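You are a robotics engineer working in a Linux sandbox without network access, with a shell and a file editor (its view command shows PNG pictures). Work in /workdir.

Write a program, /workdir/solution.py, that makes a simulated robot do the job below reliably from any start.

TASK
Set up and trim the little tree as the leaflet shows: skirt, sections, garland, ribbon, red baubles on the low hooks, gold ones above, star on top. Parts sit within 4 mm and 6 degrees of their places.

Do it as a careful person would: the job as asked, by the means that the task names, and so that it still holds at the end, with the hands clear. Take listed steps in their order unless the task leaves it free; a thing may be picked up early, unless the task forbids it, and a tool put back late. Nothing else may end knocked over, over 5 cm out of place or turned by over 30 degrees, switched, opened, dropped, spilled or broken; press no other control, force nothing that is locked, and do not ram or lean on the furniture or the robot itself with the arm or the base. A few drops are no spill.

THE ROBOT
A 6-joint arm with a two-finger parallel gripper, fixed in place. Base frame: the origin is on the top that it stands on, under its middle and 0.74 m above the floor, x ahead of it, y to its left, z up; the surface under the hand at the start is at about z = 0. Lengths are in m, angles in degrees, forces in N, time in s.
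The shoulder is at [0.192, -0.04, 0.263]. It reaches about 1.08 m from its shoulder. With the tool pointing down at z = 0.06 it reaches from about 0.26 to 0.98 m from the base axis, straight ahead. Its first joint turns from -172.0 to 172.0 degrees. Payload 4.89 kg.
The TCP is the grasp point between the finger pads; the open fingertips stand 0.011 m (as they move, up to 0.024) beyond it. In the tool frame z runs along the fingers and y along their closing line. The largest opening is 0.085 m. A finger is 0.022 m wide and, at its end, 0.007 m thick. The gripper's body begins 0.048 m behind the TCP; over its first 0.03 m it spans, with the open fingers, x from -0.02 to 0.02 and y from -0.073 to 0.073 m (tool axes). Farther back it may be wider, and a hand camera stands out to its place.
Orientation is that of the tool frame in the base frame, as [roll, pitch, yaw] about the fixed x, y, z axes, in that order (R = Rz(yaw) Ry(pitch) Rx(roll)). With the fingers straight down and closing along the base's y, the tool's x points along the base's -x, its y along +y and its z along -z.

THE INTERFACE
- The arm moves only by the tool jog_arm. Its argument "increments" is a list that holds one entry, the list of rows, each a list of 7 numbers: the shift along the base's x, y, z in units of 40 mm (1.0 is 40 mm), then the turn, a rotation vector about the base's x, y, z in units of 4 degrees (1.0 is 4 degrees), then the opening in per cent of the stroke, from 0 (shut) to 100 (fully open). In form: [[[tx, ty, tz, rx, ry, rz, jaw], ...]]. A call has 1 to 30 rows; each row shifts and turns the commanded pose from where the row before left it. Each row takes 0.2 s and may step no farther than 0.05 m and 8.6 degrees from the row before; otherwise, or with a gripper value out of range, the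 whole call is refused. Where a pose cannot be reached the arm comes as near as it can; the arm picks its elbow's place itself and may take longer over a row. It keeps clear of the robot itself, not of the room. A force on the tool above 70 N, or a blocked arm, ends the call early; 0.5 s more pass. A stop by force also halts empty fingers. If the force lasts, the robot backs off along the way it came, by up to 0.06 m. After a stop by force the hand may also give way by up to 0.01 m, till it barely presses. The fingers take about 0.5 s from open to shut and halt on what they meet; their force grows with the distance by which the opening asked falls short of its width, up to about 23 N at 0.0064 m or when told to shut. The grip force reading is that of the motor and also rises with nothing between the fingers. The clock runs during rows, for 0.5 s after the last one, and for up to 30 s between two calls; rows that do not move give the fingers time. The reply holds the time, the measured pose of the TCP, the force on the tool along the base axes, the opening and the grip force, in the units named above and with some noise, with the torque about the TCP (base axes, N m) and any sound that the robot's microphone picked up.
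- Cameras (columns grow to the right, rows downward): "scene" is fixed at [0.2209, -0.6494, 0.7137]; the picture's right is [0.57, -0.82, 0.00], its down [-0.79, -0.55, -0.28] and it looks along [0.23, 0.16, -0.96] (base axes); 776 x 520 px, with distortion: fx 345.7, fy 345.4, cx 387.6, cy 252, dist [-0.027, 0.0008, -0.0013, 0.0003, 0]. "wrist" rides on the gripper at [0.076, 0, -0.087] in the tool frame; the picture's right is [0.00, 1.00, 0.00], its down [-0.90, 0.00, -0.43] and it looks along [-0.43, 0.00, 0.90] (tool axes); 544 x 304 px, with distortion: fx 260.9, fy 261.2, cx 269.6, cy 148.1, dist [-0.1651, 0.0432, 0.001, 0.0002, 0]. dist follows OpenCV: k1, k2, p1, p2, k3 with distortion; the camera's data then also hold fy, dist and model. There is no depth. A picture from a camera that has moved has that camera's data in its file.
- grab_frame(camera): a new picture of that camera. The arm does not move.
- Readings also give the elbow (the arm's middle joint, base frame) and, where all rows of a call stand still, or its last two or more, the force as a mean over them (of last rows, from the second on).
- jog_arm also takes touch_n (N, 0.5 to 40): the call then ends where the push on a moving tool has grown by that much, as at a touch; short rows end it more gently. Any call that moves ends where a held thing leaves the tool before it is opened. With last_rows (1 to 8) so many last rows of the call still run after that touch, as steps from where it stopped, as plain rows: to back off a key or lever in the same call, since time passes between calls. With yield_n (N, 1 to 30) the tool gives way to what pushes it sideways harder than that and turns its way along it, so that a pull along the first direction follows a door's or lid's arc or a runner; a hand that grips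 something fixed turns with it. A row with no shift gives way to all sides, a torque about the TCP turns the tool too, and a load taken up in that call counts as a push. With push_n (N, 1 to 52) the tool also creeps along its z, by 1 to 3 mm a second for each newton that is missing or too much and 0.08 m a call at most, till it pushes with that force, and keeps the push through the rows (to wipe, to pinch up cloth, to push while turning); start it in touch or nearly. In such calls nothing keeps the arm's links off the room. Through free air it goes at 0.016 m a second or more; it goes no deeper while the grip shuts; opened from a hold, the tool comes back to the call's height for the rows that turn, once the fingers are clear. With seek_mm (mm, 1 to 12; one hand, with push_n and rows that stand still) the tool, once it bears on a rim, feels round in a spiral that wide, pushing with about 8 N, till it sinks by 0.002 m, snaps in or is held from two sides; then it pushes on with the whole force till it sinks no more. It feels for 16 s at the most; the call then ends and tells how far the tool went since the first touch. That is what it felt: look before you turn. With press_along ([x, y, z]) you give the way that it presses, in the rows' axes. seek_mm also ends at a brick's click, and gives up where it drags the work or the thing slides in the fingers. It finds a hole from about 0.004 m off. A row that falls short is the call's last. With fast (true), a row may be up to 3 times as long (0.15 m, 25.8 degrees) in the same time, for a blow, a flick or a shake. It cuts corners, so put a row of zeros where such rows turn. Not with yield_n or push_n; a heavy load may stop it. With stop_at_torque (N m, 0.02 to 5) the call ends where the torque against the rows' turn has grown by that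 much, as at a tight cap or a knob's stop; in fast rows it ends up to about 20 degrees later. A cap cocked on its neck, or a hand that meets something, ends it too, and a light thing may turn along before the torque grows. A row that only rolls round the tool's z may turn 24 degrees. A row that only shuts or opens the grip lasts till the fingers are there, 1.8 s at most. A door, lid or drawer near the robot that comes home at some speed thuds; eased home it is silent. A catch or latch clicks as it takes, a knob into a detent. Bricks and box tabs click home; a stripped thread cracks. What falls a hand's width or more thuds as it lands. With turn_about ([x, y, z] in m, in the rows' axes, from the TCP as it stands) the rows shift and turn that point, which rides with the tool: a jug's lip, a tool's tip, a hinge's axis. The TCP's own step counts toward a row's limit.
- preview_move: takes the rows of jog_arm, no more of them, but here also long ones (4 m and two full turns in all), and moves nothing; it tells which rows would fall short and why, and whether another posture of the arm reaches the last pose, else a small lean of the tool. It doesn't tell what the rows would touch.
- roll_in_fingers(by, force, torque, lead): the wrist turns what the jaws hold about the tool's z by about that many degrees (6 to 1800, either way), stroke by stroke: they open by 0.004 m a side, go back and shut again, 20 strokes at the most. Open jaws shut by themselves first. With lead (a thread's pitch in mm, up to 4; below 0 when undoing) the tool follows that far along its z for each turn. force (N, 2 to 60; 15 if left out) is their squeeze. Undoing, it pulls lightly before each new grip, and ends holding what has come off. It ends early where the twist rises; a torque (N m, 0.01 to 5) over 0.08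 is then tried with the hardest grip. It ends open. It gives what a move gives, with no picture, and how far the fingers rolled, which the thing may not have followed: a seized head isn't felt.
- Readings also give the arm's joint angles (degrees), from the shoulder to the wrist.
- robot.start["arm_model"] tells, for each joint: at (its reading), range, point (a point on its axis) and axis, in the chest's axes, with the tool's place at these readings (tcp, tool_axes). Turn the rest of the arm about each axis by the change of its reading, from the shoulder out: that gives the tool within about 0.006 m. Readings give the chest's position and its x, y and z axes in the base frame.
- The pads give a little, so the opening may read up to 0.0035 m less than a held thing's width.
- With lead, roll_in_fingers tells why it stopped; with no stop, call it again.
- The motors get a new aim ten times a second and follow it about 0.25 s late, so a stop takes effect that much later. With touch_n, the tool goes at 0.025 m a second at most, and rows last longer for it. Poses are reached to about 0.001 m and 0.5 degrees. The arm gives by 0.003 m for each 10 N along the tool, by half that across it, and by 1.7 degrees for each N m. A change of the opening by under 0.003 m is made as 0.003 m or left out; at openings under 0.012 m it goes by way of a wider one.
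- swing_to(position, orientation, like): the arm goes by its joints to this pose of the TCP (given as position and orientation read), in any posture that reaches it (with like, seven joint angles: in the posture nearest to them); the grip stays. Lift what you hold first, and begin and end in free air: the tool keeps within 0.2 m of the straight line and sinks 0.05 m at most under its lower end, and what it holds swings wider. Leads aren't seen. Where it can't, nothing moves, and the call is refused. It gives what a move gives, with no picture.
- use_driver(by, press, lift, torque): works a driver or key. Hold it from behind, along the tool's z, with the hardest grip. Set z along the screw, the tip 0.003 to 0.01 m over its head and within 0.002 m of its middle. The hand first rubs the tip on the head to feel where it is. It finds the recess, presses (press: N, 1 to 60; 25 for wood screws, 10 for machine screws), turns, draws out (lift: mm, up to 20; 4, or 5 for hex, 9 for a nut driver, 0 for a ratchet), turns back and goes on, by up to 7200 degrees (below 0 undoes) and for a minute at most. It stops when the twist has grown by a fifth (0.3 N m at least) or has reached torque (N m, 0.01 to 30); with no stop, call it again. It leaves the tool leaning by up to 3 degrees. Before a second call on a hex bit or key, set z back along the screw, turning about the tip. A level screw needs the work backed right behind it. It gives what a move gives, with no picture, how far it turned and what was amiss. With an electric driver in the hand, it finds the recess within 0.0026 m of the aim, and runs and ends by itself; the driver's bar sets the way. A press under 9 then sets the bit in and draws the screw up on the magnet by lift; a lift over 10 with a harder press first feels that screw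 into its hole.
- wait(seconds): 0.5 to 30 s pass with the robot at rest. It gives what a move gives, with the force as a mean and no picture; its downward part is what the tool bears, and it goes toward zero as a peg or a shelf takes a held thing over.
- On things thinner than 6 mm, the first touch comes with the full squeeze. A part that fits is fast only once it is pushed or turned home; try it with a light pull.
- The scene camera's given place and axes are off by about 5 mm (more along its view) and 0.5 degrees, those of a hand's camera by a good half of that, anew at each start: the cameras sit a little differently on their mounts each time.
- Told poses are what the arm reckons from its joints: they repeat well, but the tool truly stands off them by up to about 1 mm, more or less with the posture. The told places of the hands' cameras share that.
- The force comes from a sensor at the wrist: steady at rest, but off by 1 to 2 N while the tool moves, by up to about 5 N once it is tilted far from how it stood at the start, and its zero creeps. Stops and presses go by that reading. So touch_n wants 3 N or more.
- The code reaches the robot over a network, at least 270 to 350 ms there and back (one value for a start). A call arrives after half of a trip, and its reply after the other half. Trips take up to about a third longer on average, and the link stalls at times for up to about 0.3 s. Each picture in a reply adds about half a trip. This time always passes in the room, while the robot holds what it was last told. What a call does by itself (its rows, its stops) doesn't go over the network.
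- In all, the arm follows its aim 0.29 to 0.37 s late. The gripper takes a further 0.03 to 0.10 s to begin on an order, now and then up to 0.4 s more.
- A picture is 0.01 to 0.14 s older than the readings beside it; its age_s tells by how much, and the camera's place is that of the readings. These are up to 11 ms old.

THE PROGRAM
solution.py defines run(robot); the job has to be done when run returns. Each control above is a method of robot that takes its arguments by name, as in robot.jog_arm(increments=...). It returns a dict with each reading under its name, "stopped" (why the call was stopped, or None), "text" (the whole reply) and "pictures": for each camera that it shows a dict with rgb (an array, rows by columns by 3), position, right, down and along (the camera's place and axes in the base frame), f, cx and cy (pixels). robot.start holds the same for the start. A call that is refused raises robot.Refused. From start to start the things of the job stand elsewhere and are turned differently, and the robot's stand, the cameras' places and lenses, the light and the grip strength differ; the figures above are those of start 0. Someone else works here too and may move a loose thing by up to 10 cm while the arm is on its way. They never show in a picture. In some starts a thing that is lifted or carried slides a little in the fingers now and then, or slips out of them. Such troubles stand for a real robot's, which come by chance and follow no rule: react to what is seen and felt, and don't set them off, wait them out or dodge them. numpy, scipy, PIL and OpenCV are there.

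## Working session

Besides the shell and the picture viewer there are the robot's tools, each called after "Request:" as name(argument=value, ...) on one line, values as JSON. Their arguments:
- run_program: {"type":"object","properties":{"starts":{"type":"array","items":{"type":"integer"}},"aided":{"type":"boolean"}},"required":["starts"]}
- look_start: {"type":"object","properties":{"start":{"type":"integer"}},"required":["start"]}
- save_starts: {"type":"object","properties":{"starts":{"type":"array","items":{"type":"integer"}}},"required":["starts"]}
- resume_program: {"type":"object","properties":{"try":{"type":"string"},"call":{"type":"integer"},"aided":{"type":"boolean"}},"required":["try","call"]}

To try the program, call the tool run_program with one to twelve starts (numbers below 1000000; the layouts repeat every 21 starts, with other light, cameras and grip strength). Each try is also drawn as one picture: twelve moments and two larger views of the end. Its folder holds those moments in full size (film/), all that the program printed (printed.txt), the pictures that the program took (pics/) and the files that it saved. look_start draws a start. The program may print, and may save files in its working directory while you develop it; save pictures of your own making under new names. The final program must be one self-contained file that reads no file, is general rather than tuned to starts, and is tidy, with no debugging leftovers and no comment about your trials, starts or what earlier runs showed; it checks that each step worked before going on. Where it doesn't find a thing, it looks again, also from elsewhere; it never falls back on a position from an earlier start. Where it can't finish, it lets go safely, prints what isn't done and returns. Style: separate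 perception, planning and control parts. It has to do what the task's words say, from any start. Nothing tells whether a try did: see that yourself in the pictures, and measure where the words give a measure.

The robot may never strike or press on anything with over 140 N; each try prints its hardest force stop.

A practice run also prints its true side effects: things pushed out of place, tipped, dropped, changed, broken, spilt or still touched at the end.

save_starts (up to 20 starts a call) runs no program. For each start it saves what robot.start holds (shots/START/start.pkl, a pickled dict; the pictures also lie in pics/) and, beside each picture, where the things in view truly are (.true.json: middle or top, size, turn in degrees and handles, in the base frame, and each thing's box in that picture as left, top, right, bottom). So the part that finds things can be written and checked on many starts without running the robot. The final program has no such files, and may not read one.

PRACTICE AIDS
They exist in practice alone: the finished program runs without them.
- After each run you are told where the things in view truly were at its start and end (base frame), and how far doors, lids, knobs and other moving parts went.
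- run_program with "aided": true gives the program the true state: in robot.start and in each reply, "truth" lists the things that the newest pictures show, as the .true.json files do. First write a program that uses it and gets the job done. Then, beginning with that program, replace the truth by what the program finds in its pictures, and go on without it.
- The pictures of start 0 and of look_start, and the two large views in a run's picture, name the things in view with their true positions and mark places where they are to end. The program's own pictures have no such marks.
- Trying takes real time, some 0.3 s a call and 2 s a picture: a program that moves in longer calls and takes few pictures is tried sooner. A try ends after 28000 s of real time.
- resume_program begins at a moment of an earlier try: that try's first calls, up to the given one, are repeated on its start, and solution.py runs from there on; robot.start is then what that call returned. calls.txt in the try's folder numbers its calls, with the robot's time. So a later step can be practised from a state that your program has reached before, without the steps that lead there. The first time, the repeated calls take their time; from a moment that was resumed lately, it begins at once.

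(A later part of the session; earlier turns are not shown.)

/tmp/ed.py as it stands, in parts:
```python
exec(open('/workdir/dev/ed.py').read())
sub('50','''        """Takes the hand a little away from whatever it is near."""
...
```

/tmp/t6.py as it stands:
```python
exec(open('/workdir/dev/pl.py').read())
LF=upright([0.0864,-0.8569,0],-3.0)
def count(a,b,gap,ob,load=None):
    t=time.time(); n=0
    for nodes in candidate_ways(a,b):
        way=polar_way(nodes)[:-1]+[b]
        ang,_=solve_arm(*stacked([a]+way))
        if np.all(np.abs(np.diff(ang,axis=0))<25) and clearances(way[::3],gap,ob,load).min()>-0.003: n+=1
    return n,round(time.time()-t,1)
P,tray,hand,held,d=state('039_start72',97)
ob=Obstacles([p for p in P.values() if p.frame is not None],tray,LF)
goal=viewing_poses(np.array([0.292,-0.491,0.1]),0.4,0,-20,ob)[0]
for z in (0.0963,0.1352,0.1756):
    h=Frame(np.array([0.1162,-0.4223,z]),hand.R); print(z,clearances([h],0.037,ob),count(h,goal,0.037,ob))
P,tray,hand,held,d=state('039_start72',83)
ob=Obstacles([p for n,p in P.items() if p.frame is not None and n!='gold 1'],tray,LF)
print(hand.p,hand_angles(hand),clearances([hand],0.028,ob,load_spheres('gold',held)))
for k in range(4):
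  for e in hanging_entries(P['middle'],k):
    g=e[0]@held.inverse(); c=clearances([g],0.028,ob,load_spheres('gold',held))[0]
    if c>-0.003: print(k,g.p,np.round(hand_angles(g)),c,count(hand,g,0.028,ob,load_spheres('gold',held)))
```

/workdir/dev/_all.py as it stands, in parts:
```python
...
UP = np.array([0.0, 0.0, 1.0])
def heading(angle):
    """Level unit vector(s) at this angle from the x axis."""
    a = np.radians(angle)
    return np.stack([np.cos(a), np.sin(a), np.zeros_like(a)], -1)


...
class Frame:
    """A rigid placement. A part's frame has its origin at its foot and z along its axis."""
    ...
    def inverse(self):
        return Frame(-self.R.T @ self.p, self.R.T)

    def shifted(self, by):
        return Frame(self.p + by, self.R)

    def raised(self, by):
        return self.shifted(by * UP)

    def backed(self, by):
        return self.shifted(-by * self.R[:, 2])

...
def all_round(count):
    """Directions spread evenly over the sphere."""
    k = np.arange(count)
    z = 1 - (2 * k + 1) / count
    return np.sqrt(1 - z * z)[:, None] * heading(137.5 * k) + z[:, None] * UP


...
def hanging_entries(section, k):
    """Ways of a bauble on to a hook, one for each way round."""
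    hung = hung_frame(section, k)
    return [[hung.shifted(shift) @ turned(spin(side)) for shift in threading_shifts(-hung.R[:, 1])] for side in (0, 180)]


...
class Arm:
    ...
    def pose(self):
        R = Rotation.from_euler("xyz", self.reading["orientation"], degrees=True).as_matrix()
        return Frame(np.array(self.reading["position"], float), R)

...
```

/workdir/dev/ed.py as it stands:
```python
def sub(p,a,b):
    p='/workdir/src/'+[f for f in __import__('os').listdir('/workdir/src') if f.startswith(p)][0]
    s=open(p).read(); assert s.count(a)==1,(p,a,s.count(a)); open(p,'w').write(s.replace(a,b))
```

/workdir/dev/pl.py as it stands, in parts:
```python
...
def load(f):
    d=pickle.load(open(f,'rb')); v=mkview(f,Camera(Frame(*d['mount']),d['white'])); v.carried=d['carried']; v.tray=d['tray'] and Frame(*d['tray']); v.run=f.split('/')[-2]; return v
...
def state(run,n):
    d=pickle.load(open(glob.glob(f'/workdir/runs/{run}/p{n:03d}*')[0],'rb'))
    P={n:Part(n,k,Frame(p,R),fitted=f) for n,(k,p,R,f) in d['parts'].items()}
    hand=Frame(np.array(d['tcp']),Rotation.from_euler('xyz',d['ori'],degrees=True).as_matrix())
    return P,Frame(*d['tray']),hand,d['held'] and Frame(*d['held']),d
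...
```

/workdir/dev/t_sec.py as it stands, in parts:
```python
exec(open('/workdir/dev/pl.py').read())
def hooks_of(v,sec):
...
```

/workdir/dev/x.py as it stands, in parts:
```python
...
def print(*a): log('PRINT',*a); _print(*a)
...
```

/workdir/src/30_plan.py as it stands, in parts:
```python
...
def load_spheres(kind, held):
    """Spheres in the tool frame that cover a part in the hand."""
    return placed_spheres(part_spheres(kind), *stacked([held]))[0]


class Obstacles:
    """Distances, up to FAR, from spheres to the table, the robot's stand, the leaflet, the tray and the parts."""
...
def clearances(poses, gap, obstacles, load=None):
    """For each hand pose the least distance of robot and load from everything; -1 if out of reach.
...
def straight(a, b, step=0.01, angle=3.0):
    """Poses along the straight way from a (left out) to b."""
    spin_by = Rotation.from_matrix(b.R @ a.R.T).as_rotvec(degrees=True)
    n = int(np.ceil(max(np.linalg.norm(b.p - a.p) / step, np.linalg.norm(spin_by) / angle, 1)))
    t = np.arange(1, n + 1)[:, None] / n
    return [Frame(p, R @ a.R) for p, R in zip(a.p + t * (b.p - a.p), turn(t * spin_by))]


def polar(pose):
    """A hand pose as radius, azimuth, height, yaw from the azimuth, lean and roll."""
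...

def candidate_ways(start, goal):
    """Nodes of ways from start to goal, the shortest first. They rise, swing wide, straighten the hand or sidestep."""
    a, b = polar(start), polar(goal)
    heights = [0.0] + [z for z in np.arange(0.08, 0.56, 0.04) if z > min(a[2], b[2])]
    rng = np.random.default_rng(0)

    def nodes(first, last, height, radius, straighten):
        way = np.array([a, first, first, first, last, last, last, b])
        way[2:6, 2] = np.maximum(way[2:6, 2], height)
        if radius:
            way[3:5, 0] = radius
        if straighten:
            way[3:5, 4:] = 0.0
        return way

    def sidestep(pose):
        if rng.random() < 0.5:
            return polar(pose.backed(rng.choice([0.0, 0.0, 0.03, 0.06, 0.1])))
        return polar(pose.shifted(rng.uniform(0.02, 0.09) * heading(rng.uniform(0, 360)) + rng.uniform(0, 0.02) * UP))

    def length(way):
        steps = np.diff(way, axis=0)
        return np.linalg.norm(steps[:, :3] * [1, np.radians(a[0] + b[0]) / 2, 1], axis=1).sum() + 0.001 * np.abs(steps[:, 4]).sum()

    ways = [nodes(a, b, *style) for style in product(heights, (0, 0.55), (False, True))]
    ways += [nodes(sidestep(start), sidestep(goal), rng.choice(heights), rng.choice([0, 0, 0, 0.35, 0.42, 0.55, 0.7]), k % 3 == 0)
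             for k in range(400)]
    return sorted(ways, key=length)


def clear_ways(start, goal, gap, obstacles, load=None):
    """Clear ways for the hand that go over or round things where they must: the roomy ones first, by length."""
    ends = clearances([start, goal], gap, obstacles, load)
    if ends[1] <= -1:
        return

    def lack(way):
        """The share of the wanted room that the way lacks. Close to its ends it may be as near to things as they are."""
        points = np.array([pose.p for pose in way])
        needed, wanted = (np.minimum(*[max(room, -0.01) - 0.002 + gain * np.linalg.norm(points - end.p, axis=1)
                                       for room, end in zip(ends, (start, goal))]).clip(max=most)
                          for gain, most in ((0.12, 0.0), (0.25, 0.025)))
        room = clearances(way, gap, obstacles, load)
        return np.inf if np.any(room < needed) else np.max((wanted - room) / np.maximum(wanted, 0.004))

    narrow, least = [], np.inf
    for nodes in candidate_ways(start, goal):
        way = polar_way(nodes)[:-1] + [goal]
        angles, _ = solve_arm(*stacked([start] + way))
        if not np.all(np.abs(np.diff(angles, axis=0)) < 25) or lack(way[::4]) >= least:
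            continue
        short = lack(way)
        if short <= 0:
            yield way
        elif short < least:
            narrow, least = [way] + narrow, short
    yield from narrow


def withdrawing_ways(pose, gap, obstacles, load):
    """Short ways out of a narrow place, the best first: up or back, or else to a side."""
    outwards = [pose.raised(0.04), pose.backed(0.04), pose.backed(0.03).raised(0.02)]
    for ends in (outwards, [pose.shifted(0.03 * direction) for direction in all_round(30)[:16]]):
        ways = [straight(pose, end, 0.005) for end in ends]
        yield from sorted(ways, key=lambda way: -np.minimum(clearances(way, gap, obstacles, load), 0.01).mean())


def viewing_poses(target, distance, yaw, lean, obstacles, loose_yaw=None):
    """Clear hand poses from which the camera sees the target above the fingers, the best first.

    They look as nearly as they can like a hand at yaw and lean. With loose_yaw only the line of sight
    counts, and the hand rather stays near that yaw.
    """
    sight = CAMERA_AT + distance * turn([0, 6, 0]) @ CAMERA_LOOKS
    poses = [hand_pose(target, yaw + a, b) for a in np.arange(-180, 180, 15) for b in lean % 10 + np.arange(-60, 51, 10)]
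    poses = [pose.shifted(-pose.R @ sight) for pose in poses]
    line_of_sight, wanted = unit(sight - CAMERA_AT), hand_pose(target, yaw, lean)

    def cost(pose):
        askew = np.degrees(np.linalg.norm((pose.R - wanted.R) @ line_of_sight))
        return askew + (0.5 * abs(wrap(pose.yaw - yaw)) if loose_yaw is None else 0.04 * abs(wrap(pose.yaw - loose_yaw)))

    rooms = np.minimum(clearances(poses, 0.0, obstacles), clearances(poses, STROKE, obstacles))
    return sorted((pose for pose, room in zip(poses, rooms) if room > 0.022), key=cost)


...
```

```bash
cd /workdir && cat >> /tmp/t6.py <<'EOF'
print('--- richer')
src=open('/workdir/src/30_plan.py').read()
a=src.index('def candidate_ways'); b=src.index('def clear_ways'); f=src[a:b]
f=f.replace('''        return polar(pose.shifted(rng.uniform(0.02, 0.09) * heading(rng.uniform(0, 360)) + rng.uniform(0, 0.02) * UP))
''','''        node = polar(pose.shifted(rng.uniform(0.02, 0.09) * heading(rng.uniform(0, 360)) + rng.uniform(0, 0.02) * UP))
        if rng.random() < 0.5:
            node[2:5] += rng.uniform(0, 0.06), rng.uniform(-25, 25), -rng.uniform(0, 0.6) * node[4]
        return node
''')
exec(f)
for k in range(4):
  for e in hanging_entries(P['middle'],k):
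    g=e[0]@held.inverse(); c=clearances([g],0.028,ob,load_spheres('gold',held))[0]
    if c>-0.003: print(k,count(hand,g,0.028,ob,load_spheres('gold',held)))
P,tray,hand,held,d=state('039_start72',97)
ob=Obstacles([p for p in P.values() if p.frame is not None],tray,LF)
for z in (0.0963,0.1352,0.1756):
    h=Frame(np.array([0.1162,-0.4223,z]),hand.R); print(z,clearances([h],0.037,ob),count(h,goal,0.037,ob))
EOF
python3 /tmp/t6.py | tail -7
```

```text
--- richer
1 (13, 1.2)
2 (2, 1.3)
3 (8, 1.9)
0.0963 [-0.011] (0, 1.5)
0.1352 [-0.011] (0, 1.4)
0.1756 [-0.0074] (7, 1.5)
```

```bash
cd /workdir && cat > /tmp/e9.py <<'EOF'
exec(open('/workdir/dev/ed.py').read())
sub('30','''        return polar(pose.shifted(rng.uniform(0.02, 0.09) * heading(rng.uniform(0, 360)) + rng.uniform(0, 0.02) * UP))
''','''        node = polar(pose.shifted(rng.uniform(0.02, 0.09) * heading(rng.uniform(0, 360)) + rng.uniform(0, 0.02) * UP))
        if rng.random() < 0.5:
            node[2:5] += rng.uniform(0, 0.06), rng.uniform(-25, 25), -rng.uniform(0, 0.6) * node[4]
        return node
''')
s=open('/workdir/src/30_plan.py').read()
a=s.index('    outwards = [pose.raised(0.04)'); b=s.index('def viewing_poses')
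s=s[:a]+'''    outwards = [pose.raised(0.04), pose.backed(0.04), pose.backed(0.03).raised(0.02)]
    ways = [straight(pose, end, 0.005) for end in outwards + [pose.shifted(0.03 * direction) for direction in all_round(30)[:16]]]
    merits = [np.minimum(clearances(way, gap, obstacles, load), 0.01).mean() + 0.004 * (k < len(outwards)) for k, way in enumerate(ways)]
    return [ways[k] for k in np.argsort(merits)[::-1]]


'''+s[b:]
open('/workdir/src/30_plan.py','w').write(s)
EOF
python3 /tmp/e9.py; dev/mk.sh; grep -h "ring off\|fix ribbon\|push ribbon" runs/039_start69/log.txt runs/039_start62/log.txt runs/039_start76/log.txt| cut -c1-150; cat > /tmp/t7.py <<'EOF'
exec(open('/workdir/dev/pl.py').read())
for run in sorted(glob.glob('/workdir/runs/03[89]*')):
    s=run[-11:]
    for kind in ('garland','ribbon'):
        last=None; ax=None; s+='\n   '+kind
        for f in sorted(glob.glob(run+'/p*.pkl')):
            T=pickle.load(open(f,'rb'))['truth']
            a=[t for t in T if t['name'].startswith('middle' if kind=='ribbon' else 'large')]; r=[t for t in T if kind in t['name']]
            if a and r and r[0]['centre'][2]>0.1 and r[0]['centre'][2]<0.19 and 'gauge' not in f:
                c=np.round(1000*(np.array(r[0]['centre'])-a[0]['centre']))[:2].astype(int).tolist()+[r[0]['tilt']]
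                if abs(c[0])<20 and (last is None or np.abs(np.subtract(c,last)).max()>1): s+=' %s%s'%(f.split('/')[-1][1:8],c); last=c
    print(s)
EOF
python3 /tmp/t7.py
```

```text
     fix ribbon OK 0.45/200 [ 0.2389 -0.0419 -0.    ] yaw -0.0 tilt 0.0 err -0 -3 -0 y-0 tilt 0/0 
     fix ribbon OK 0.48/200 [ 0.2384 -0.0403 -0.    ] yaw -0.0 tilt 0.0 err -1 -1 -0 y-0 tilt 0/0 
   ring off [-0.2 -0.4  0. ]
     fix ribbon OK 0.46/100 [ 0.2382 -0.0391 -0.    ] yaw -0.0 tilt 0.0 err -1 -0 -0 y0 tilt 0/0 
     fix ribbon OK 0.45/77 [ 0.2388 -0.0394  0.    ] yaw -0.0 tilt 0.0 err -0 -0 0 y-0 tilt 0/0 
     fix ribbon OK 0.61/55 [ 0.2407 -0.0397  0.0227] yaw 2.5 tilt 5.5 err -0 0 1 y-0 tilt 5/1 change [1.8 0.3 2.6] [-5.2  1.8  2.8]
     fix ribbon OK 0.79/55 [ 0.3766 -0.4928  0.248 ] yaw 1.6 tilt 4.0 err 1 1 0 y0 tilt 4/5 change [ 0.4  1.  -0.8] [-2.2  3.2  2. ]
     fix ribbon OK 0.59/173 [ 0.3761 -0.4953  0.1755] yaw -0.3 tilt 3.1 err 1 -0 1 y-0 tilt 3/1 
   ring off [-0.3 -1.3  0. ]
     fix ribbon OK 0.42/200 [ 0.2513  0.0006 -0.    ] yaw -0.0 tilt 0.0 err -2 -0 -0 y-0 tilt 0/0 
     fix ribbon OK 0.40/200 [ 0.2547 -0.0005 -0.    ] yaw -0.0 tilt 0.0 err 2 -1 -0 y-0 tilt 0/0 
   ring off [-0.1 -0.2  0. ]
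     fix ribbon OK 0.37/100 [ 0.2539  0.0004 -0.    ] yaw 0.0 tilt 0.0 err 1 -1 -0 y-0 tilt 0/0 
     fix ribbon OK 0.44/77 [0.2542 0.0002 0.    ] yaw 0.0 tilt 0.0 err 1 -1 0 y0 tilt 0/0 
     fix ribbon OK 0.71/54 [ 0.2577 -0.0025  0.0227] yaw -4.0 tilt 5.3 err 1 -2 1 y0 tilt 5/1 change [ 2.7 -2.8  1.9] [ 5.6  1.  -4.2]
     fix ribbon OK 0.75/55 [ 0.2988 -0.5154  0.2472] yaw -156.7 tilt 4.7 err -2 1 -1 y0 tilt 5/5 change [-1.5  0.5 -1.6] [ 3.6  2.8 -1.2]
     fix ribbon OK 0.52/172 [ 0.3004 -0.517   0.1756] yaw -155.3 tilt 1.6 err 1 -1 1 y-0 tilt 2/1 
   ring off [ 2.2 -1.9  0. ]
NOTE push ribbon 2.9
     fix ribbon OK 0.49/172 [ 0.3004 -0.5167  0.1767] yaw -155.3 tilt 1.6 err 1 -1 2 y0 tilt 2/1 
   ring off [ 2.2 -1.5  0. ]
NOTE push ribbon 2.7
     fix ribbon OK 0.50/173 [ 0.3002 -0.5168  0.1769] yaw -155.3 tilt 1.3 err 1 -1 2 y-0 tilt 1/1 
   ring off [ 2.  -1.7  0. ]
NOTE push ribbon 2.6
     fix ribbon OK 0.52/172 [ 0.3003 -0.5167  0.1769] yaw -155.3 tilt 1.9 err 1 -1 2 y-0 tilt 2/1 
   ring off [ 2.  -1.6  0. ]
     fix ribbon OK 0.42/200 [ 0.2016 -0.0344 -0.    ] yaw -0.0 tilt 0.0 err -0 2 -0 y-0 tilt 0/0 
     fix ribbon OK 0.42/200 [ 0.2016 -0.0358 -0.    ] yaw -0.0 tilt 0.0 err -0 0 -0 y-0 tilt 0/0 
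   ring off [ 1.2 -0.4  0. ]
     fix ribbon OK 0.38/100 [ 0.202  -0.0349 -0.    ] yaw 0.0 tilt 0.0 err -0 1 -0 y-0 tilt 0/0 
     fix ribbon OK 0.42/76 [ 0.2033 -0.0347  0.    ] yaw 0.0 tilt 0.0 err 1 1 0 y-0 tilt 0/0 
     fix ribbon OK 0.58/55 [ 0.2068 -0.0338  0.0224] yaw -4.2 tilt 5.5 err 3 1 1 y0 tilt 5/1 change [3.7 1.1 2. ] [ 0.9  5.5 -4.2]
     fix ribbon OK 0.73/53 [ 0.2836 -0.4955  0.248 ] yaw 48.6 tilt 2.1 err 2 3 0 y0 tilt 2/5 change [ 1.  -0.7 -1.6] [-1.1  1.7 -1.5]
     fix ribbon OK 0.42/179 [ 0.2836 -0.4983  0.1757] yaw 50.0 tilt 2.6 err 2 -0 1 y-0 tilt 3/1 
   ring off [ 0.8 -2.5  0. ]
NOTE push ribbon 2.6
     fix ribbon OK 0.44/175 [ 0.2836 -0.4975  0.1766] yaw 50.0 tilt 2.4 err 2 1 2 y0 tilt 2/1 
   ring off [ 0.8 -1.7  0. ]
038_start40
   garland 024_gar[0, 0, 0]
   ribbon 035_rib[3, -3, 2] 039_rib[1, -2, 1]
038_start43
   garland 024_gar[1, 1, 0]
   ribbon 035_rib[0, 0, 0]
038_start51
   garland 024_gar[0, -1, 0] 103_sta[0, -1, 3] 129_gol[0, -1, 0]
   ribbon 035_rib[-1, 0, 0] 103_sta[-19, -23, 22] 129_gol[-12, -26, 17] 179_red[-10, -27, 16] 193_sta[-13, -24, 16]
038_start55
   garland 024_gar[1, 0, 0]
   ribbon 035_rib[-2, 1, 1]
038_start56
   garland 032_gar[-2, -2, 1]
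   ribbon 043_rib[0, 0, 0]
038_start61
   garland 024_gar[-1, 1, 0]
   ribbon 035_rib[0, 1, 1]
039_start62
   garland 024_gar[0, 0, 0]
   ribbon 035_rib[2, -2, 1]
039_start63
   garland 024_gar[-2, 0, 1]
   ribbon 041_rib[-4, 0, 2] 043_rib[-2, 0, 1]
039_start64
   garland 024_gar[1, 0, 0]
   ribbon 035_rib[0, 1, 0]
039_start67
   garland 032_gar[0, 2, 1]
   ribbon 049_rib[2, 1, 1] 051_rib[0, 1, 0]
039_start69
   garland 024_gar[-1, 0, 1]
   ribbon 035_rib[-1, -2, 1] 047_red[1, -3, 1]
039_start70
   garland 038_gar[0, 0, 0]
   ribbon 057_rib[1, -1, 1]
039_start72
   garland 024_gar[-1, 2, 1]
   ribbon 035_rib[0, 2, 1]
039_start76
   garland 024_gar[0, 1, 0]
   ribbon 035_rib[-1, -2, 1]
039_start77
   garland 024_gar[0, -1, 0]
   ribbon 037_rib[0, 0, 0]
039_start82
   garland 024_gar[-1, 1, 0]
   ribbon 035_rib[0, 1, 1]
```

```bash
cd /workdir && ls && ls dev runs | head -150 && wc -l src/*.py solution.py
```

```text
__pycache__
dev
log.txt
pics
runs
shots
solution.py
src
start0
view
dev:
_all.py
a1.py
a2.py
base.py
drop.py
e1.py
e2.py
e3.py
e4.py
e5.py
e6.py
e7.py
e8.py
e9.py
ed.py
gauge.pkl
geo.py
lib.py
mk.sh
mock.py
mounts.pkl
pl.py
rect.py
rs.py
self.pkl
sheet.py
state.py
sum.sh
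t.py
t1.py
t2.py
t_cost.py
t_gauge.py
t_loop.py
t_meas.py
t_plan.py
t_plan2.py
t_prev.py
t_sec.py
t_self.py
t_self2.py
t_self3.py
t_self4.py
t_self5.py
t_star.py
tr.py
x.py
y.py

runs:
002_start0
003_start0
004_start0
005_start0
006_start1
007_start1
008_start1
009_start1
010_start1
011_start1
012_start1
013_start0
013_start13
013_start14
013_start4
014_start1
015_start0
015_start13
015_start14
015_start19
015_start2
015_start3
016_start13
017_start14
018_start14
019_start0
019_start13
019_start14
019_start9
020_start9
021_start9
022_start14
023_start22
023_start23
023_start24
023_start25
023_start26
023_start27
023_start28
023_start29
023_start31
023_start32
023_start33
023_start36
024_start19
024_start22
024_start27
024_start28
025_start14
025_start19
025_start26
025_start27
025_start7
025_start9
026_start9
027_start9
028_start30
028_start35
028_start37
028_start38
029_start30
029_start35
029_start37
029_start38
030_start35
031_start35
032_start30
032_start35
032_start37
032_start39
032_start40
032_start42
033_start43
033_start46
033_start48
033_start49
033_start51
033_start55
033_start56
033_start61
034_start56
035_start55
036_start51
037_start0
038_start40
038_start43
038_start51
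038_start55
038_start56
038_start61
039_start62
039_start63
039_start64
039_start67
039_start69
039_start70
039_start72
039_start76
039_start77
    18 src/00_head.py
   268 src/10_geom.py
   230 src/20_view.py
   105 src/22_outlines.py
   214 src/24_find.py
    37 src/26_leaflet.py
   153 src/28_scene.py
   313 src/30_plan.py
   287 src/35_grips.py
    88 src/40_arm.py
   286 src/50_worker.py
   258 src/55_job.py
  2257 solution.py
  4514 total
```

```bash
cd /workdir && cat src/00_head.py src/10_geom.py src/20_view.py
```

```text
"""Sets up and trims the little tree in the leaflet's order.

The file has four parts: the geometry of the robot and the kit, perception (wrist camera),
planning (reach and clearance) and control (the arm and the steps of the job).
Lengths are in metres and angles in degrees, in the base frame unless stated otherwise.
"""
from collections import Counter
from contextlib import suppress
from copy import copy
from dataclasses import dataclass, field, replace
from functools import cache, reduce
from itertools import compress, islice, product

import cv2
import numpy as np
from scipy import ndimage
from scipy.spatial.transform import Rotation, Slerp


# ======================================================================================
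# Geometry
# ======================================================================================

UP = np.array([0.0, 0.0, 1.0])


def heading(angle):
    """Level unit vector(s) at this angle from the x axis."""
    a = np.radians(angle)
    return np.stack([np.cos(a), np.sin(a), np.zeros_like(a)], -1)


def bearing(v):
    return float(np.degrees(np.arctan2(v[1], v[0])))


def wrap(angle, period=360.0):
    return (angle + period / 2) % period - period / 2


def unit(v):
    return v / np.linalg.norm(v, axis=-1, keepdims=True)


def spin(angle):
    """Rotation about the vertical."""
    return np.column_stack([heading(angle), heading(angle + 90), UP])


def turn(vector):
    """Rotation given as a vector in degrees."""
    return Rotation.from_rotvec(vector, degrees=True).as_matrix()


@dataclass(frozen=True)
class Frame:
    """A rigid placement. A part's frame has its origin at its foot and z along its axis."""
    p: np.ndarray
    R: np.ndarray = field(default_factory=lambda: np.eye(3))

    def __call__(self, points):
        return np.asarray(points, float) @ self.R.T + self.p

    def __matmul__(self, other):
        return Frame(self(other.p), self.R @ other.R)

    def inverse(self):
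        return Frame(-self.R.T @ self.p, self.R.T)

    def shifted(self, by):
        return Frame(self.p + by, self.R)

    def raised(self, by):
        return self.shifted(by * UP)

    def backed(self, by):
        return self.shifted(-by * self.R[:, 2])

    @property
    def yaw(self):
        return bearing(self.R[:, 0])

    @property
    def tilt(self):
        return float(np.degrees(np.arccos(np.clip(self.R[2, 2], -1, 1))))

    @property
    def on_table(self):
        return self.tilt < 0.1 and abs(self.p[2]) < 2e-4


def upright(p, yaw=0.0):
    return Frame(np.array(p, float), spin(yaw))


def turned(R):
    return Frame(np.zeros(3), R)


def stacked(frames):
    return np.array([f.p for f in frames]), np.array([f.R for f in frames])


def all_round(count):
    """Directions spread evenly over the sphere."""
    k = np.arange(count)
    z = 1 - (2 * k + 1) / count
    return np.sqrt(1 - z * z)[:, None] * heading(137.5 * k) + z[:, None] * UP


def hand_turns(yaw, lean, roll):
    return Rotation.from_euler("ZYX", np.stack([yaw, lean, roll + 180.0], -1), degrees=True).as_matrix()


def hand_pose(p, yaw, lean=0.0, roll=0.0):
    """The hand with its camera towards yaw. It leans to the camera's side if lean > 0; roll is about its x."""
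    return Frame(np.array(p, float), hand_turns(yaw, lean, roll))


def hand_angles(pose):
    """Yaw, lean and roll as hand_pose takes them."""
    lean = float(np.degrees(np.arcsin(np.clip(-pose.R[2, 0], -1, 1))))
    rest = hand_pose(pose.p, pose.yaw, lean).R.T @ pose.R
    return pose.yaw, lean, float(np.degrees(np.arctan2(rest[2, 1], rest[1, 1])))


# --- The robot ---

SHOULDER = np.array([0.06, 0.0, 0.263])          # on the first joint's axis
UPPER_ARM, FOREARM, WRIST_OFFSET, WRIST_LINK, TOOL_LENGTH = 0.425, 0.392, 0.134, 0.1, 0.242
JOINT_LOW = np.array([-154.0, -94.0, 10.0, -64.0, 18.0, -177.0])
JOINT_HIGH = np.array([64.0, 109.0, 160.0, 269.0, 150.0, 177.0])
MAST = np.array([-0.0875, -0.1667])
PLATE = upright([0.013, -0.04, 0.0845]), np.array([0.1395, 0.177, 0.0185])       # that the arm stands on: middle and half size
COLUMN = np.array([[*SHOULDER[:2], z, 0.075] for z in (0.12, 0.17, 0.22, 0.28)])
STROKE, EMPTY_GAP = 0.085, 0.0008
CAMERA_AT = np.array([0.076, 0.0, -0.087])       # in the tool frame
CAMERA_LOOKS = np.array([-0.43, 0.0, 0.903])
CAMERA_SLANT = 25.5
WORK_LOW, WORK_HIGH = np.array([-0.1, -1.15]), np.array([0.7, 0.25])     # the part of the table top that is searched


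def fingertip(gap):
    """How far the fingertips stand beyond the TCP at this opening."""
    return float(np.sqrt(0.057 ** 2 - (gap / 2 - 0.0052) ** 2) - 0.0327)


def finger_blocks(gap):
    """The corners, in the tool frame, of blocks that cover what the wrist camera sees of the fingers."""
    g, tip = gap / 2, fingertip(gap)
    pad = [(x, g + y, tip - z) for x in (-0.011, 0.011) for y, z in ((0, 0), (0.007, 0), (0, 0.038), (0.014, 0.038), (0.013, 0.012))]
    knuckle = [(x, g + y, tip - z) for x in (-0.019, 0.019) for y, z in ((0.001, 0.038), (0.013, 0.036), (0.001, 0.052), (0.013, 0.052))]
    knuckle += [(x, y, -0.062) for x in (-0.019, 0.019) for y in (0.007, 0.02)]
    lever = [(x, y, z) for x in (-0.014, 0.014) for y, z in ((g + 0.007, tip - 0.037), (g + 0.029, tip - 0.041), (0.07, -0.066 - 0.25 * g), (g + 0.007, -0.07))]
    return [np.array(block) * [1, side, 1] for block in (pad, knuckle, lever) for side in (-1, 1)]


# --- The kit ---

@dataclass(frozen=True)
class Kind:
    """outline: strokes (r0, z0, r1, z1, half thickness) revolved about the part's axis."""
    outline: tuple
    seat: float = 0.0          # height of its foot on the finished tree
    sleeve: float = 0.0        # how far it slides on to the part below
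    middle: float = 0.0        # height of its middle
    period: float = 0.0        # the turn about its axis after which it looks the same; 0 if round
    hook: float = 0.0          # radius of the hooks' notches

    @property
    def radius(self):
        return max(max(r0, r1) + thick for r0, _, r1, _, thick in self.outline)


KINDS = {
    "stand": Kind(((0.048, 0.004, 0.015, 0.018, 0.004), (0, 0.02, 0, 0.06, 0.0095), (0, 0.06, 0, 0.088, 0.0063))),
    "skirt": Kind(((0.082, 0.002, 0.018, 0.024, 0.003), (0.014, 0.026, 0.014, 0.041, 0.003)), 0.001, 0.07, 0.012),
    "large": Kind(((0.012, 0.045, 0.104, 0.008, 0.007), (0, 0.005, 0, 0.064, 0.0097),
                   (0, 0.06, 0, 0.092, 0.0063)), 0.0705, 0.025, 0.02, 90.0, 0.120),
    "garland": Kind(((0.064, 0.005, 0.064, 0.005, 0.005),), 0.104, 0.0, 0.005),
    "middle": Kind(((0.012, 0.039, 0.079, 0.008, 0.007), (0, 0.005, 0, 0.058, 0.0097),
                    (0, 0.06, 0, 0.086, 0.0063)), 0.1447, 0.025, 0.02, 90.0, 0.095),
    "ribbon": Kind(((0.050, 0.001, 0.044, 0.017, 0.0015),), 0.174, 0.0, 0.009),
    "small": Kind(((0.008, 0.05, 0.052, 0.008, 0.007), (0, 0.005, 0, 0.099, 0.005)), 0.2125, 0.025, 0.02, 360 / 13),
    "red": Kind(((0, 0.014, 0, 0.014, 0.014),), middle=0.014, period=180.0),
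    "gold": Kind(((0, 0.014, 0, 0.014, 0.014),), middle=0.014, period=180.0),
    "star": Kind(((0, 0.009, 0, 0.02, 0.009), (0, 0.03, 0, 0.06, 0.006)), 0.294, 0.022, 0.048, 180.0),
}
SECTIONS, RINGS, BAUBLES = ("large", "middle", "small"), ("garland", "ribbon"), ("red", "gold")
TRINKETS = BAUBLES + ("star",)
TIER = {"red": "large", "gold": "middle"}
HOOK_NOTCH_Z, HOOK_TIP_OUT, HOOK_TIP_Z = 0.0042, 0.014, 0.0145
BALL_RADIUS, LOOP_Z, LOOP_RADIUS = 0.014, 0.044, 0.011
BAUBLE_LYING = Frame(BALL_RADIUS * UP, turn([104, 0, 0])) @ Frame(-BALL_RADIUS * UP)
RIBBON_SLOPE = 22.0
RIBBON_INVERTED = Frame(0.018 * UP, turn([180, 0, 0]))
RING_RIM = {"garland": (0.069, 0.003), "ribbon": (0.0489, 0.007)}      # radius and height at which a fingertip can push it
STAR_FACE = Frame(0.048 * UP, turn([0, -90, 0]) @ turn([90, 0, 0]))        # at its centre, with x along the top point
STAR_FACET = np.array([0.030 * heading(0.0), 0.0143 * heading(36.0), 0.007 * UP])      # tip, inner corner and bulge, in that frame
SLEEVE_RADIUS, SLEEVE_LENGTH = 0.0088, 0.022
STAR_LYING = Frame(np.array([0.0, 0.0, 0.009]), turn([94, 0, 0]))
TRAY_HALF = np.array([0.12, 0.048, 0.005])
POCKETS = [np.array([x, y, 0.006]) for y in (-0.023, 0.023) for x in (-0.092, -0.046, 0.0, 0.046)]      # red, then gold
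TRAY_STAR = np.array([0.096, 0.0, 0.010])
LEAFLET_WIDTH, LEAFLET_HEIGHT, LEAFLET_LEAN = 0.42, 0.31, 30.0


@dataclass(eq=False)
class Part:
    name: str
    kind: str
    frame: Frame = None        # None while it is not known where it is
    seat: Frame = None         # its place in the tray's frame, while it is there
    hook: int = None           # the hook that it hangs on
    fitted: bool = False
    astray: bool = False       # it may be some way off its frame, and lie in any way

    @property
    def shape(self):
        return KINDS[self.kind]

    @property
    def middle(self):
        return self.frame(self.shape.middle * UP)


def hook_notch(section, k):
    """The notch of a section's hook, and the level direction in which the hook points."""
    return section.frame(section.shape.hook * heading(90 * k) + HOOK_NOTCH_Z * UP), heading(section.frame.yaw + 90 * k)


def hung_frame(section, k):
    """A bauble on a hook, with its y pointing inwards."""
    notch, out = hook_notch(section, k)
    return upright(notch - (LOOP_Z + 0.0085) * UP, bearing(out) + 90)


def free_pockets(baubles):
    return [pocket for pocket in POCKETS if not any(np.allclose(part.seat.p, pocket) for part in baubles)]


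@cache
def part_extras(kind):
    """Spheres round those features of a part that are not round about its axis."""
    shape = KINDS[kind]
    if shape.hook:
        wire = ((-0.008, 0.007), (0, HOOK_NOTCH_Z), (HOOK_TIP_OUT / 2, 0.0094), (HOOK_TIP_OUT, HOOK_TIP_Z))
        return [(*((shape.hook + out) * heading(a) + z * UP), 0.003) for a in (0, 90, 180, 270) for out, z in wire]
    if kind in BAUBLES:
        wire = [(LOOP_RADIUS * np.cos(a), 0, LOOP_Z + LOOP_RADIUS * np.sin(a), 0.002) for a in np.arange(8) * np.pi / 4]
        return wire + [(0, 0, LOOP_Z, 0.005)]
    if kind == "star":
        return [(*STAR_FACE(r * heading(a)), thick) for a in range(0, 360, 72) for r, thick in ((0.028, 0.002), (0.017, 0.005))]
    return []


@cache
def part_spheres(kind):
    """Spheres in a part's own frame that cover it."""
    spheres = []
    for (r0, z0, r1, z1, thick), t in product(KINDS[kind].outline, (0.0, 0.5, 1.0)):
        r, z = r0 + t * (r1 - r0), z0 + t * (z1 - z0)
        spheres += [(*(r * heading(a) + z * UP), thick) for a in np.linspace(0, 360, 1 + int(r * 200), False)]
    return np.array(spheres + part_extras(kind))


class Relief:
    """The height of whatever is uppermost on the table."""
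    CELL = 0.003

    def __init__(self, parts, tray):
        axes = [np.arange(low, high, self.CELL) for low, high in zip(WORK_LOW, WORK_HIGH)]
        points = np.stack(np.meshgrid(*axes, 0.0, indexing="ij"), -1)[:, :, 0]
        self.top = np.zeros(points.shape[:2])
        if tray is not None:
            self.top[np.all(np.abs(tray.inverse()(points)) < TRAY_HALF, -1)] = 2 * TRAY_HALF[2]
        for part in parts:
            r = np.linalg.norm((points - part.frame.p)[..., :2], axis=-1)
            for r0, z0, r1, z1, thick in part.shape.outline:
                t = np.clip((r - r0) / (r1 - r0), 0, 1) if r1 != r0 else 1.0
                height = (part.frame.p[2] + z0 + t * (z1 - z0) + thick) * (np.abs(r - r0 - t * (r1 - r0)) < thick + 0.002)
                self.top = np.maximum(self.top, height)

    def __call__(self, points):
        cells = np.clip(np.round((points[..., :2] - WORK_LOW) / self.CELL).astype(int), 0, np.subtract(self.top.shape, 1))
        return self.top[cells[..., 0], cells[..., 1]]


# ======================================================================================
# Perception
# ======================================================================================

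DARK, LIGHT, RED, GOLD = range(4)        # the colour cues of a picture


@dataclass
class Camera:
    """What is known of the wrist camera beyond its data: how it sits on its mount, and its colour cast."""
    mount: Frame = Frame(np.zeros(3))
    white: np.ndarray = None


@dataclass(frozen=True)
class Outline:
    """Points of a thing, in its own frame, at which pictures show an edge or a wire."""
    points: np.ndarray
    tangents: np.ndarray
    inward: np.ndarray     # towards the coloured side; zero where that is on the tangent's left
    blunt: np.ndarray      # sine of half the angle between the faces that meet there
    radius: np.ndarray     # of the rounded body about the point
    cue: np.ndarray
    wire: np.ndarray       # true where the body is seen as one thin line

    def __add__(self, other):
        return Outline(*map(np.concatenate, zip(vars(self).values(), vars(other).values())))

    def __getitem__(self, which):
        return Outline(*(column[which] for column in vars(self).values()))

    def moved(self, frame):
        return replace(self, points=frame(self.points), tangents=self.tangents @ frame.R.T, inward=self.inward @ frame.R.T)


def edge(points, tangents, cue, radius=0.0, inward=np.zeros(3), blunt=0.0, wire=False):
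    points, tangents, inward = np.broadcast_arrays(np.asarray(points, float), unit(np.asarray(tangents, float)), inward)
    inward = unit(inward - np.sum(inward * tangents, 1, keepdims=True) * tangents) if inward.any() else inward
    return Outline(points, tangents, inward, *(np.full(len(points), v) for v in (blunt, radius, cue, wire)))


def line(a, b, count, cue, **options):
    return edge(np.linspace(a, b, 2 * count + 1)[1::2], np.subtract(b, a), cue, **options)


def circle(r, z, count, cue, inward=(0.0, 0.0), **options):
    """A level circle; inward is given as radius and height."""
    around = np.linspace(0, 360, count, endpoint=False)
    return edge(r * heading(around) + z * UP, heading(around + 90), cue,
                inward=inward[0] * heading(around) + inward[1] * UP, **options)


def both_sides(outline):
    return outline + replace(outline, tangents=-outline.tangents)


def ball(centre, radius, count, cue):
    return edge([centre], all_round(count), cue, radius)


def around(outline, count):
    """An outline repeated evenly about the vertical."""
    return reduce(Outline.__add__, [outline.moved(turned(spin(360 * k / count))) for k in range(count)])


class View:
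    """One picture of the wrist camera."""
    CONTRAST = 0.1         # of a cue across an edge that counts as seen

    def __init__(self, picture, hand, gap, camera):
        self.data, self.hand, self.gap, self.camera = picture, hand, gap, camera
        self.told = Frame(np.array(picture["position"], float),
                          np.column_stack([picture[axis] for axis in ("right", "down", "along")]))
        self.rgb = cv2.GaussianBlur(picture["rgb"].astype(np.float32), (0, 0), 0.6)
        if camera.white is None:
            camera.white = self.table_colour()
        r, g, b = np.moveaxis(self.rgb / camera.white.astype(np.float32), 2, 0)
        light = 0.5 * np.log(r + 60)
        gold = 1.4 * (np.minimum(1.5 * g - 0.5 * r, 2.2 * r - 1.2 * g) - b - 3) / (g + b + 45)
        self.cues = np.stack([-light, light, (r - g) / (r + g + 30), np.maximum(gold, -0.05)])
        self.cues[:, self.finger_mask(gap)] = np.nan

    @property
    def eye(self):
        return self.told @ self.camera.mount

    def table_colour(self):
        """The hue of the pale, unclipped pixels, most of which show the table."""
        pixels = self.rgb.reshape(-1, 3)
        pale = pixels[(pixels.min(1) > 0.6 * pixels.max(1)) & (pixels.max(1) < 248) & (pixels.min(1) > 90)]
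        return np.median(pale / pale.mean(1, keepdims=True), 0) if len(pale) > 500 else np.ones(3)

    def finger_mask(self, gap):
        mask = np.zeros(self.rgb.shape[:2], np.uint8)
        for corners in finger_blocks(gap):
            points = (self.eye.inverse() @ self.hand)(corners)
            cv2.fillConvexPoly(mask, cv2.convexHull(np.round(self.pixels(points)).astype(np.int32)), 1)
        return cv2.dilate(mask, np.ones((3, 3), np.uint8)) > 0

    def without(self, parts):
        """The same view with the balls of these baubles blanked out."""
        mask = np.zeros(self.rgb.shape[:2], np.uint8)
        for part in parts:
            points = self.eye.inverse()(part.middle + (BALL_RADIUS + 0.002) * all_round(60))
            if points[:, 2].min() > 0.02:
                cv2.fillConvexPoly(mask, cv2.convexHull(np.round(self.pixels(points)).astype(np.int32)), 1)
        view = copy(self)
        view.cues = np.where(mask, np.nan, self.cues)
        return view

    def pixels(self, points):
        """Where points, given in the camera's frame, appear."""
        data = self.data
        k1, k2, p1, p2, k3 = data.get("dist", np.zeros(5))
        depth = np.maximum(points[..., 2], 1e-3)
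        x, y = points[..., 0] / depth, points[..., 1] / depth
        r2 = np.minimum(x * x + y * y, 3.0)
        scale = 1 + r2 * (k1 + r2 * (k2 + r2 * k3))
        u = x * scale + 2 * p1 * x * y + p2 * (r2 + 2 * x * x)
        v = y * scale + 2 * p2 * x * y + p1 * (r2 + 2 * y * y)
        return np.stack([data["f"] * u + data["cx"], data.get("fy", data["f"]) * v + data["cy"]], -1)

    def rays(self, pixels):
        """The directions, in the base frame, in which these pixels look."""
        points = np.column_stack([np.zeros((len(pixels), 2)), np.ones(len(pixels))])
        for _ in range(20):
            points[:, :2] += (pixels - self.pixels(points)) / self.data["f"]
        return unit(points) @ self.eye.R.T

    def sample(self, cue, pixels):
        """Cue values at these pixels; NaN outside the picture and on the fingers."""
        where = [np.broadcast_to(cue, pixels.shape[:-1]), pixels[..., 1], pixels[..., 0]]
        return ndimage.map_coordinates(self.cues, where, order=1, cval=np.nan)

    def contour(self, outline, p, R):
        """For placements in the camera's frame: the contour's points, their pixels, and the outward pixels per metre."""
        back = np.swapaxes(R, -1, -2)
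        points = outline.points @ back + p[..., None, :]
        out = np.cross(outline.tangents @ back, points)
        out /= np.linalg.norm(out, axis=-1, keepdims=True) + 1e-12
        facing = np.sum(out * (outline.inward @ back), -1)
        out[facing > 0] *= -1
        points = points + out * np.where(outline.wire, 0, outline.radius)[:, None]
        pixels = self.pixels(points)
        outward = (self.pixels(points + 1e-4 * out) - pixels) / 1e-4 + 1e-9
        pixels[np.abs(facing) < outline.blunt] = -1e4
        return points, pixels, outward

    def contrast(self, outline, pixels, outward, span, shifts):
        """How well the picture shows each point, compared across span pixels, at these shifts outwards."""
        normals = unit(outward)[..., None, :]
        centres = pixels[..., None, :] + shifts[:, None] * normals
        half_width = (np.linalg.norm(outward, axis=-1) * outline.radius * outline.wire)[..., None]
        across = (half_width + np.asarray(span)[..., None])[..., None] * normals
        inner, outer = (self.sample(outline.cue[:, None], centres + side * across) for side in (-1, 1))
        if not outline.wire.any():
            return inner - outer
        ridge = self.sample(outline.cue[:, None], centres) - np.maximum(inner, outer)
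        return np.where(outline.wire[:, None], ridge / np.clip(half_width / 2.5, 0.3, 1), inner - outer)

    def scores(self, outline, p, R, slack):
        """For many placements that may be off by slack: the summed likeness of the points in view, and their number."""
        eye = self.eye
        _, pixels, outward = self.contour(outline, (p - eye.p) @ eye.R, eye.R.T @ R)
        shifts = np.array([-1.2, 0.0, 1.2] if np.any(outline.wire & (outline.radius < 0.002)) else [0.0])
        contrast = self.contrast(outline, pixels, outward, 1.5 + slack * np.linalg.norm(outward, axis=-1), shifts).max(-1)
        return np.nansum(np.clip(contrast / (2 * self.CONTRAST), -0.5, 1), -1), np.isfinite(contrast).sum(-1)

    def edges(self, outline, frame, reach):
        """Seeks each point's edge across the contour of a thing placed in the camera's frame, within reach pixels."""
        points, pixels, outward = self.contour(outline, frame.p, frame.R)
        shifts = np.arange(-1.5 * reach - 1, 1.5 * reach + 1.1, 0.5)
        contrast = self.contrast(outline, pixels, outward, 1.5, shifts)
        in_view = np.isfinite(contrast[:, np.abs(shifts) <= 1.5]).all(1)
        before, peak, after = contrast[:, :-2], contrast[:, 1:-1], contrast[:, 2:]
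        merit = np.where((peak > before) & (peak >= after), peak, 0) * np.exp(-0.5 * (shifts[1:-1] / reach) ** 2)
        best = np.arange(len(points)), merit.argmax(1)
        found = in_view & (merit[best] > 0)
        before, peak, after = before[best][found], peak[best][found], after[best][found]
        shift = shifts[1:-1][best[1]][found] + 0.25 * (after - before) / (2 * peak - before - after)
        normals = unit(outward[found])
        return Edges(frame.inverse()(points[found]), pixels[found] + shift[:, None] * normals, normals,
                     np.tanh(np.maximum(peak / self.CONTRAST - 0.3, 0) / 1.5),
                     (np.eye(4)[outline.cue] * ~outline.wire[:, None])[found], int(in_view.sum()))


@dataclass(frozen=True)
class Edges:
    points: np.ndarray     # in the thing's frame
    pixels: np.ndarray     # where their edges were found
    normals: np.ndarray
    weights: np.ndarray
    bleeds: np.ndarray     # marks the cue whose bleeding across edges shifts them
    sought: int


def adjust(sightings, placements, doubt, reach, start=0.0):
    """Fits outlines to pictures.

    sightings are pairs of view and outline; placements(x) gives the frame of each in its camera.
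    doubt tells how far each unknown may be from zero. Returns the unknowns, and for each sighting
    how many points were found in their places and how many were in view.
    """
    n, bleeding = len(doubt), 0.5
    x = np.append(start / doubt, np.zeros(4))

    def misses(x):
        return np.concatenate([np.sum((view.pixels(frame(e.points)) - e.pixels) * e.normals, 1) + e.bleeds @ x[n:] * bleeding
                               for (view, _), frame, e in zip(sightings, placements(x[:n] * doubt), edges)])

    for reach in np.append(np.geomspace(max(reach, 1.5), 1.5, 4), 1.5):
        edges = [view.edges(outline, frame, reach) for (view, outline), frame in zip(sightings, placements(x[:n] * doubt))]
        miss, strength = misses(x), np.concatenate([e.weights for e in edges])
        slope = np.column_stack([(misses(x + 0.01 * axis) - miss) / 0.01 for axis in np.eye(len(x))])
        step = np.zeros(len(x))
        for scale in np.geomspace(reach, reach / 3, 5):
            weight = 2 * strength / (1 + ((miss + slope @ step) / scale) ** 2) ** 2
            normal = slope.T @ (weight[:, None] * slope) + np.eye(len(x))
            step = -np.linalg.solve(normal, slope.T @ (weight * miss) + x)
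        x = x + step
    hits = np.split(strength * (np.abs(miss + slope @ step) < 1.2), np.cumsum([len(e.weights) for e in edges])[:-1])
    counts = np.array([(hit.sum(), e.sought) for hit, e in zip(hits, edges)])
    return x[:n] * doubt, counts


def nudge(x):
    """A small displacement: three shifts and three turns."""
    return Frame(np.array(x[:3], float), turn(x[3:]))
```

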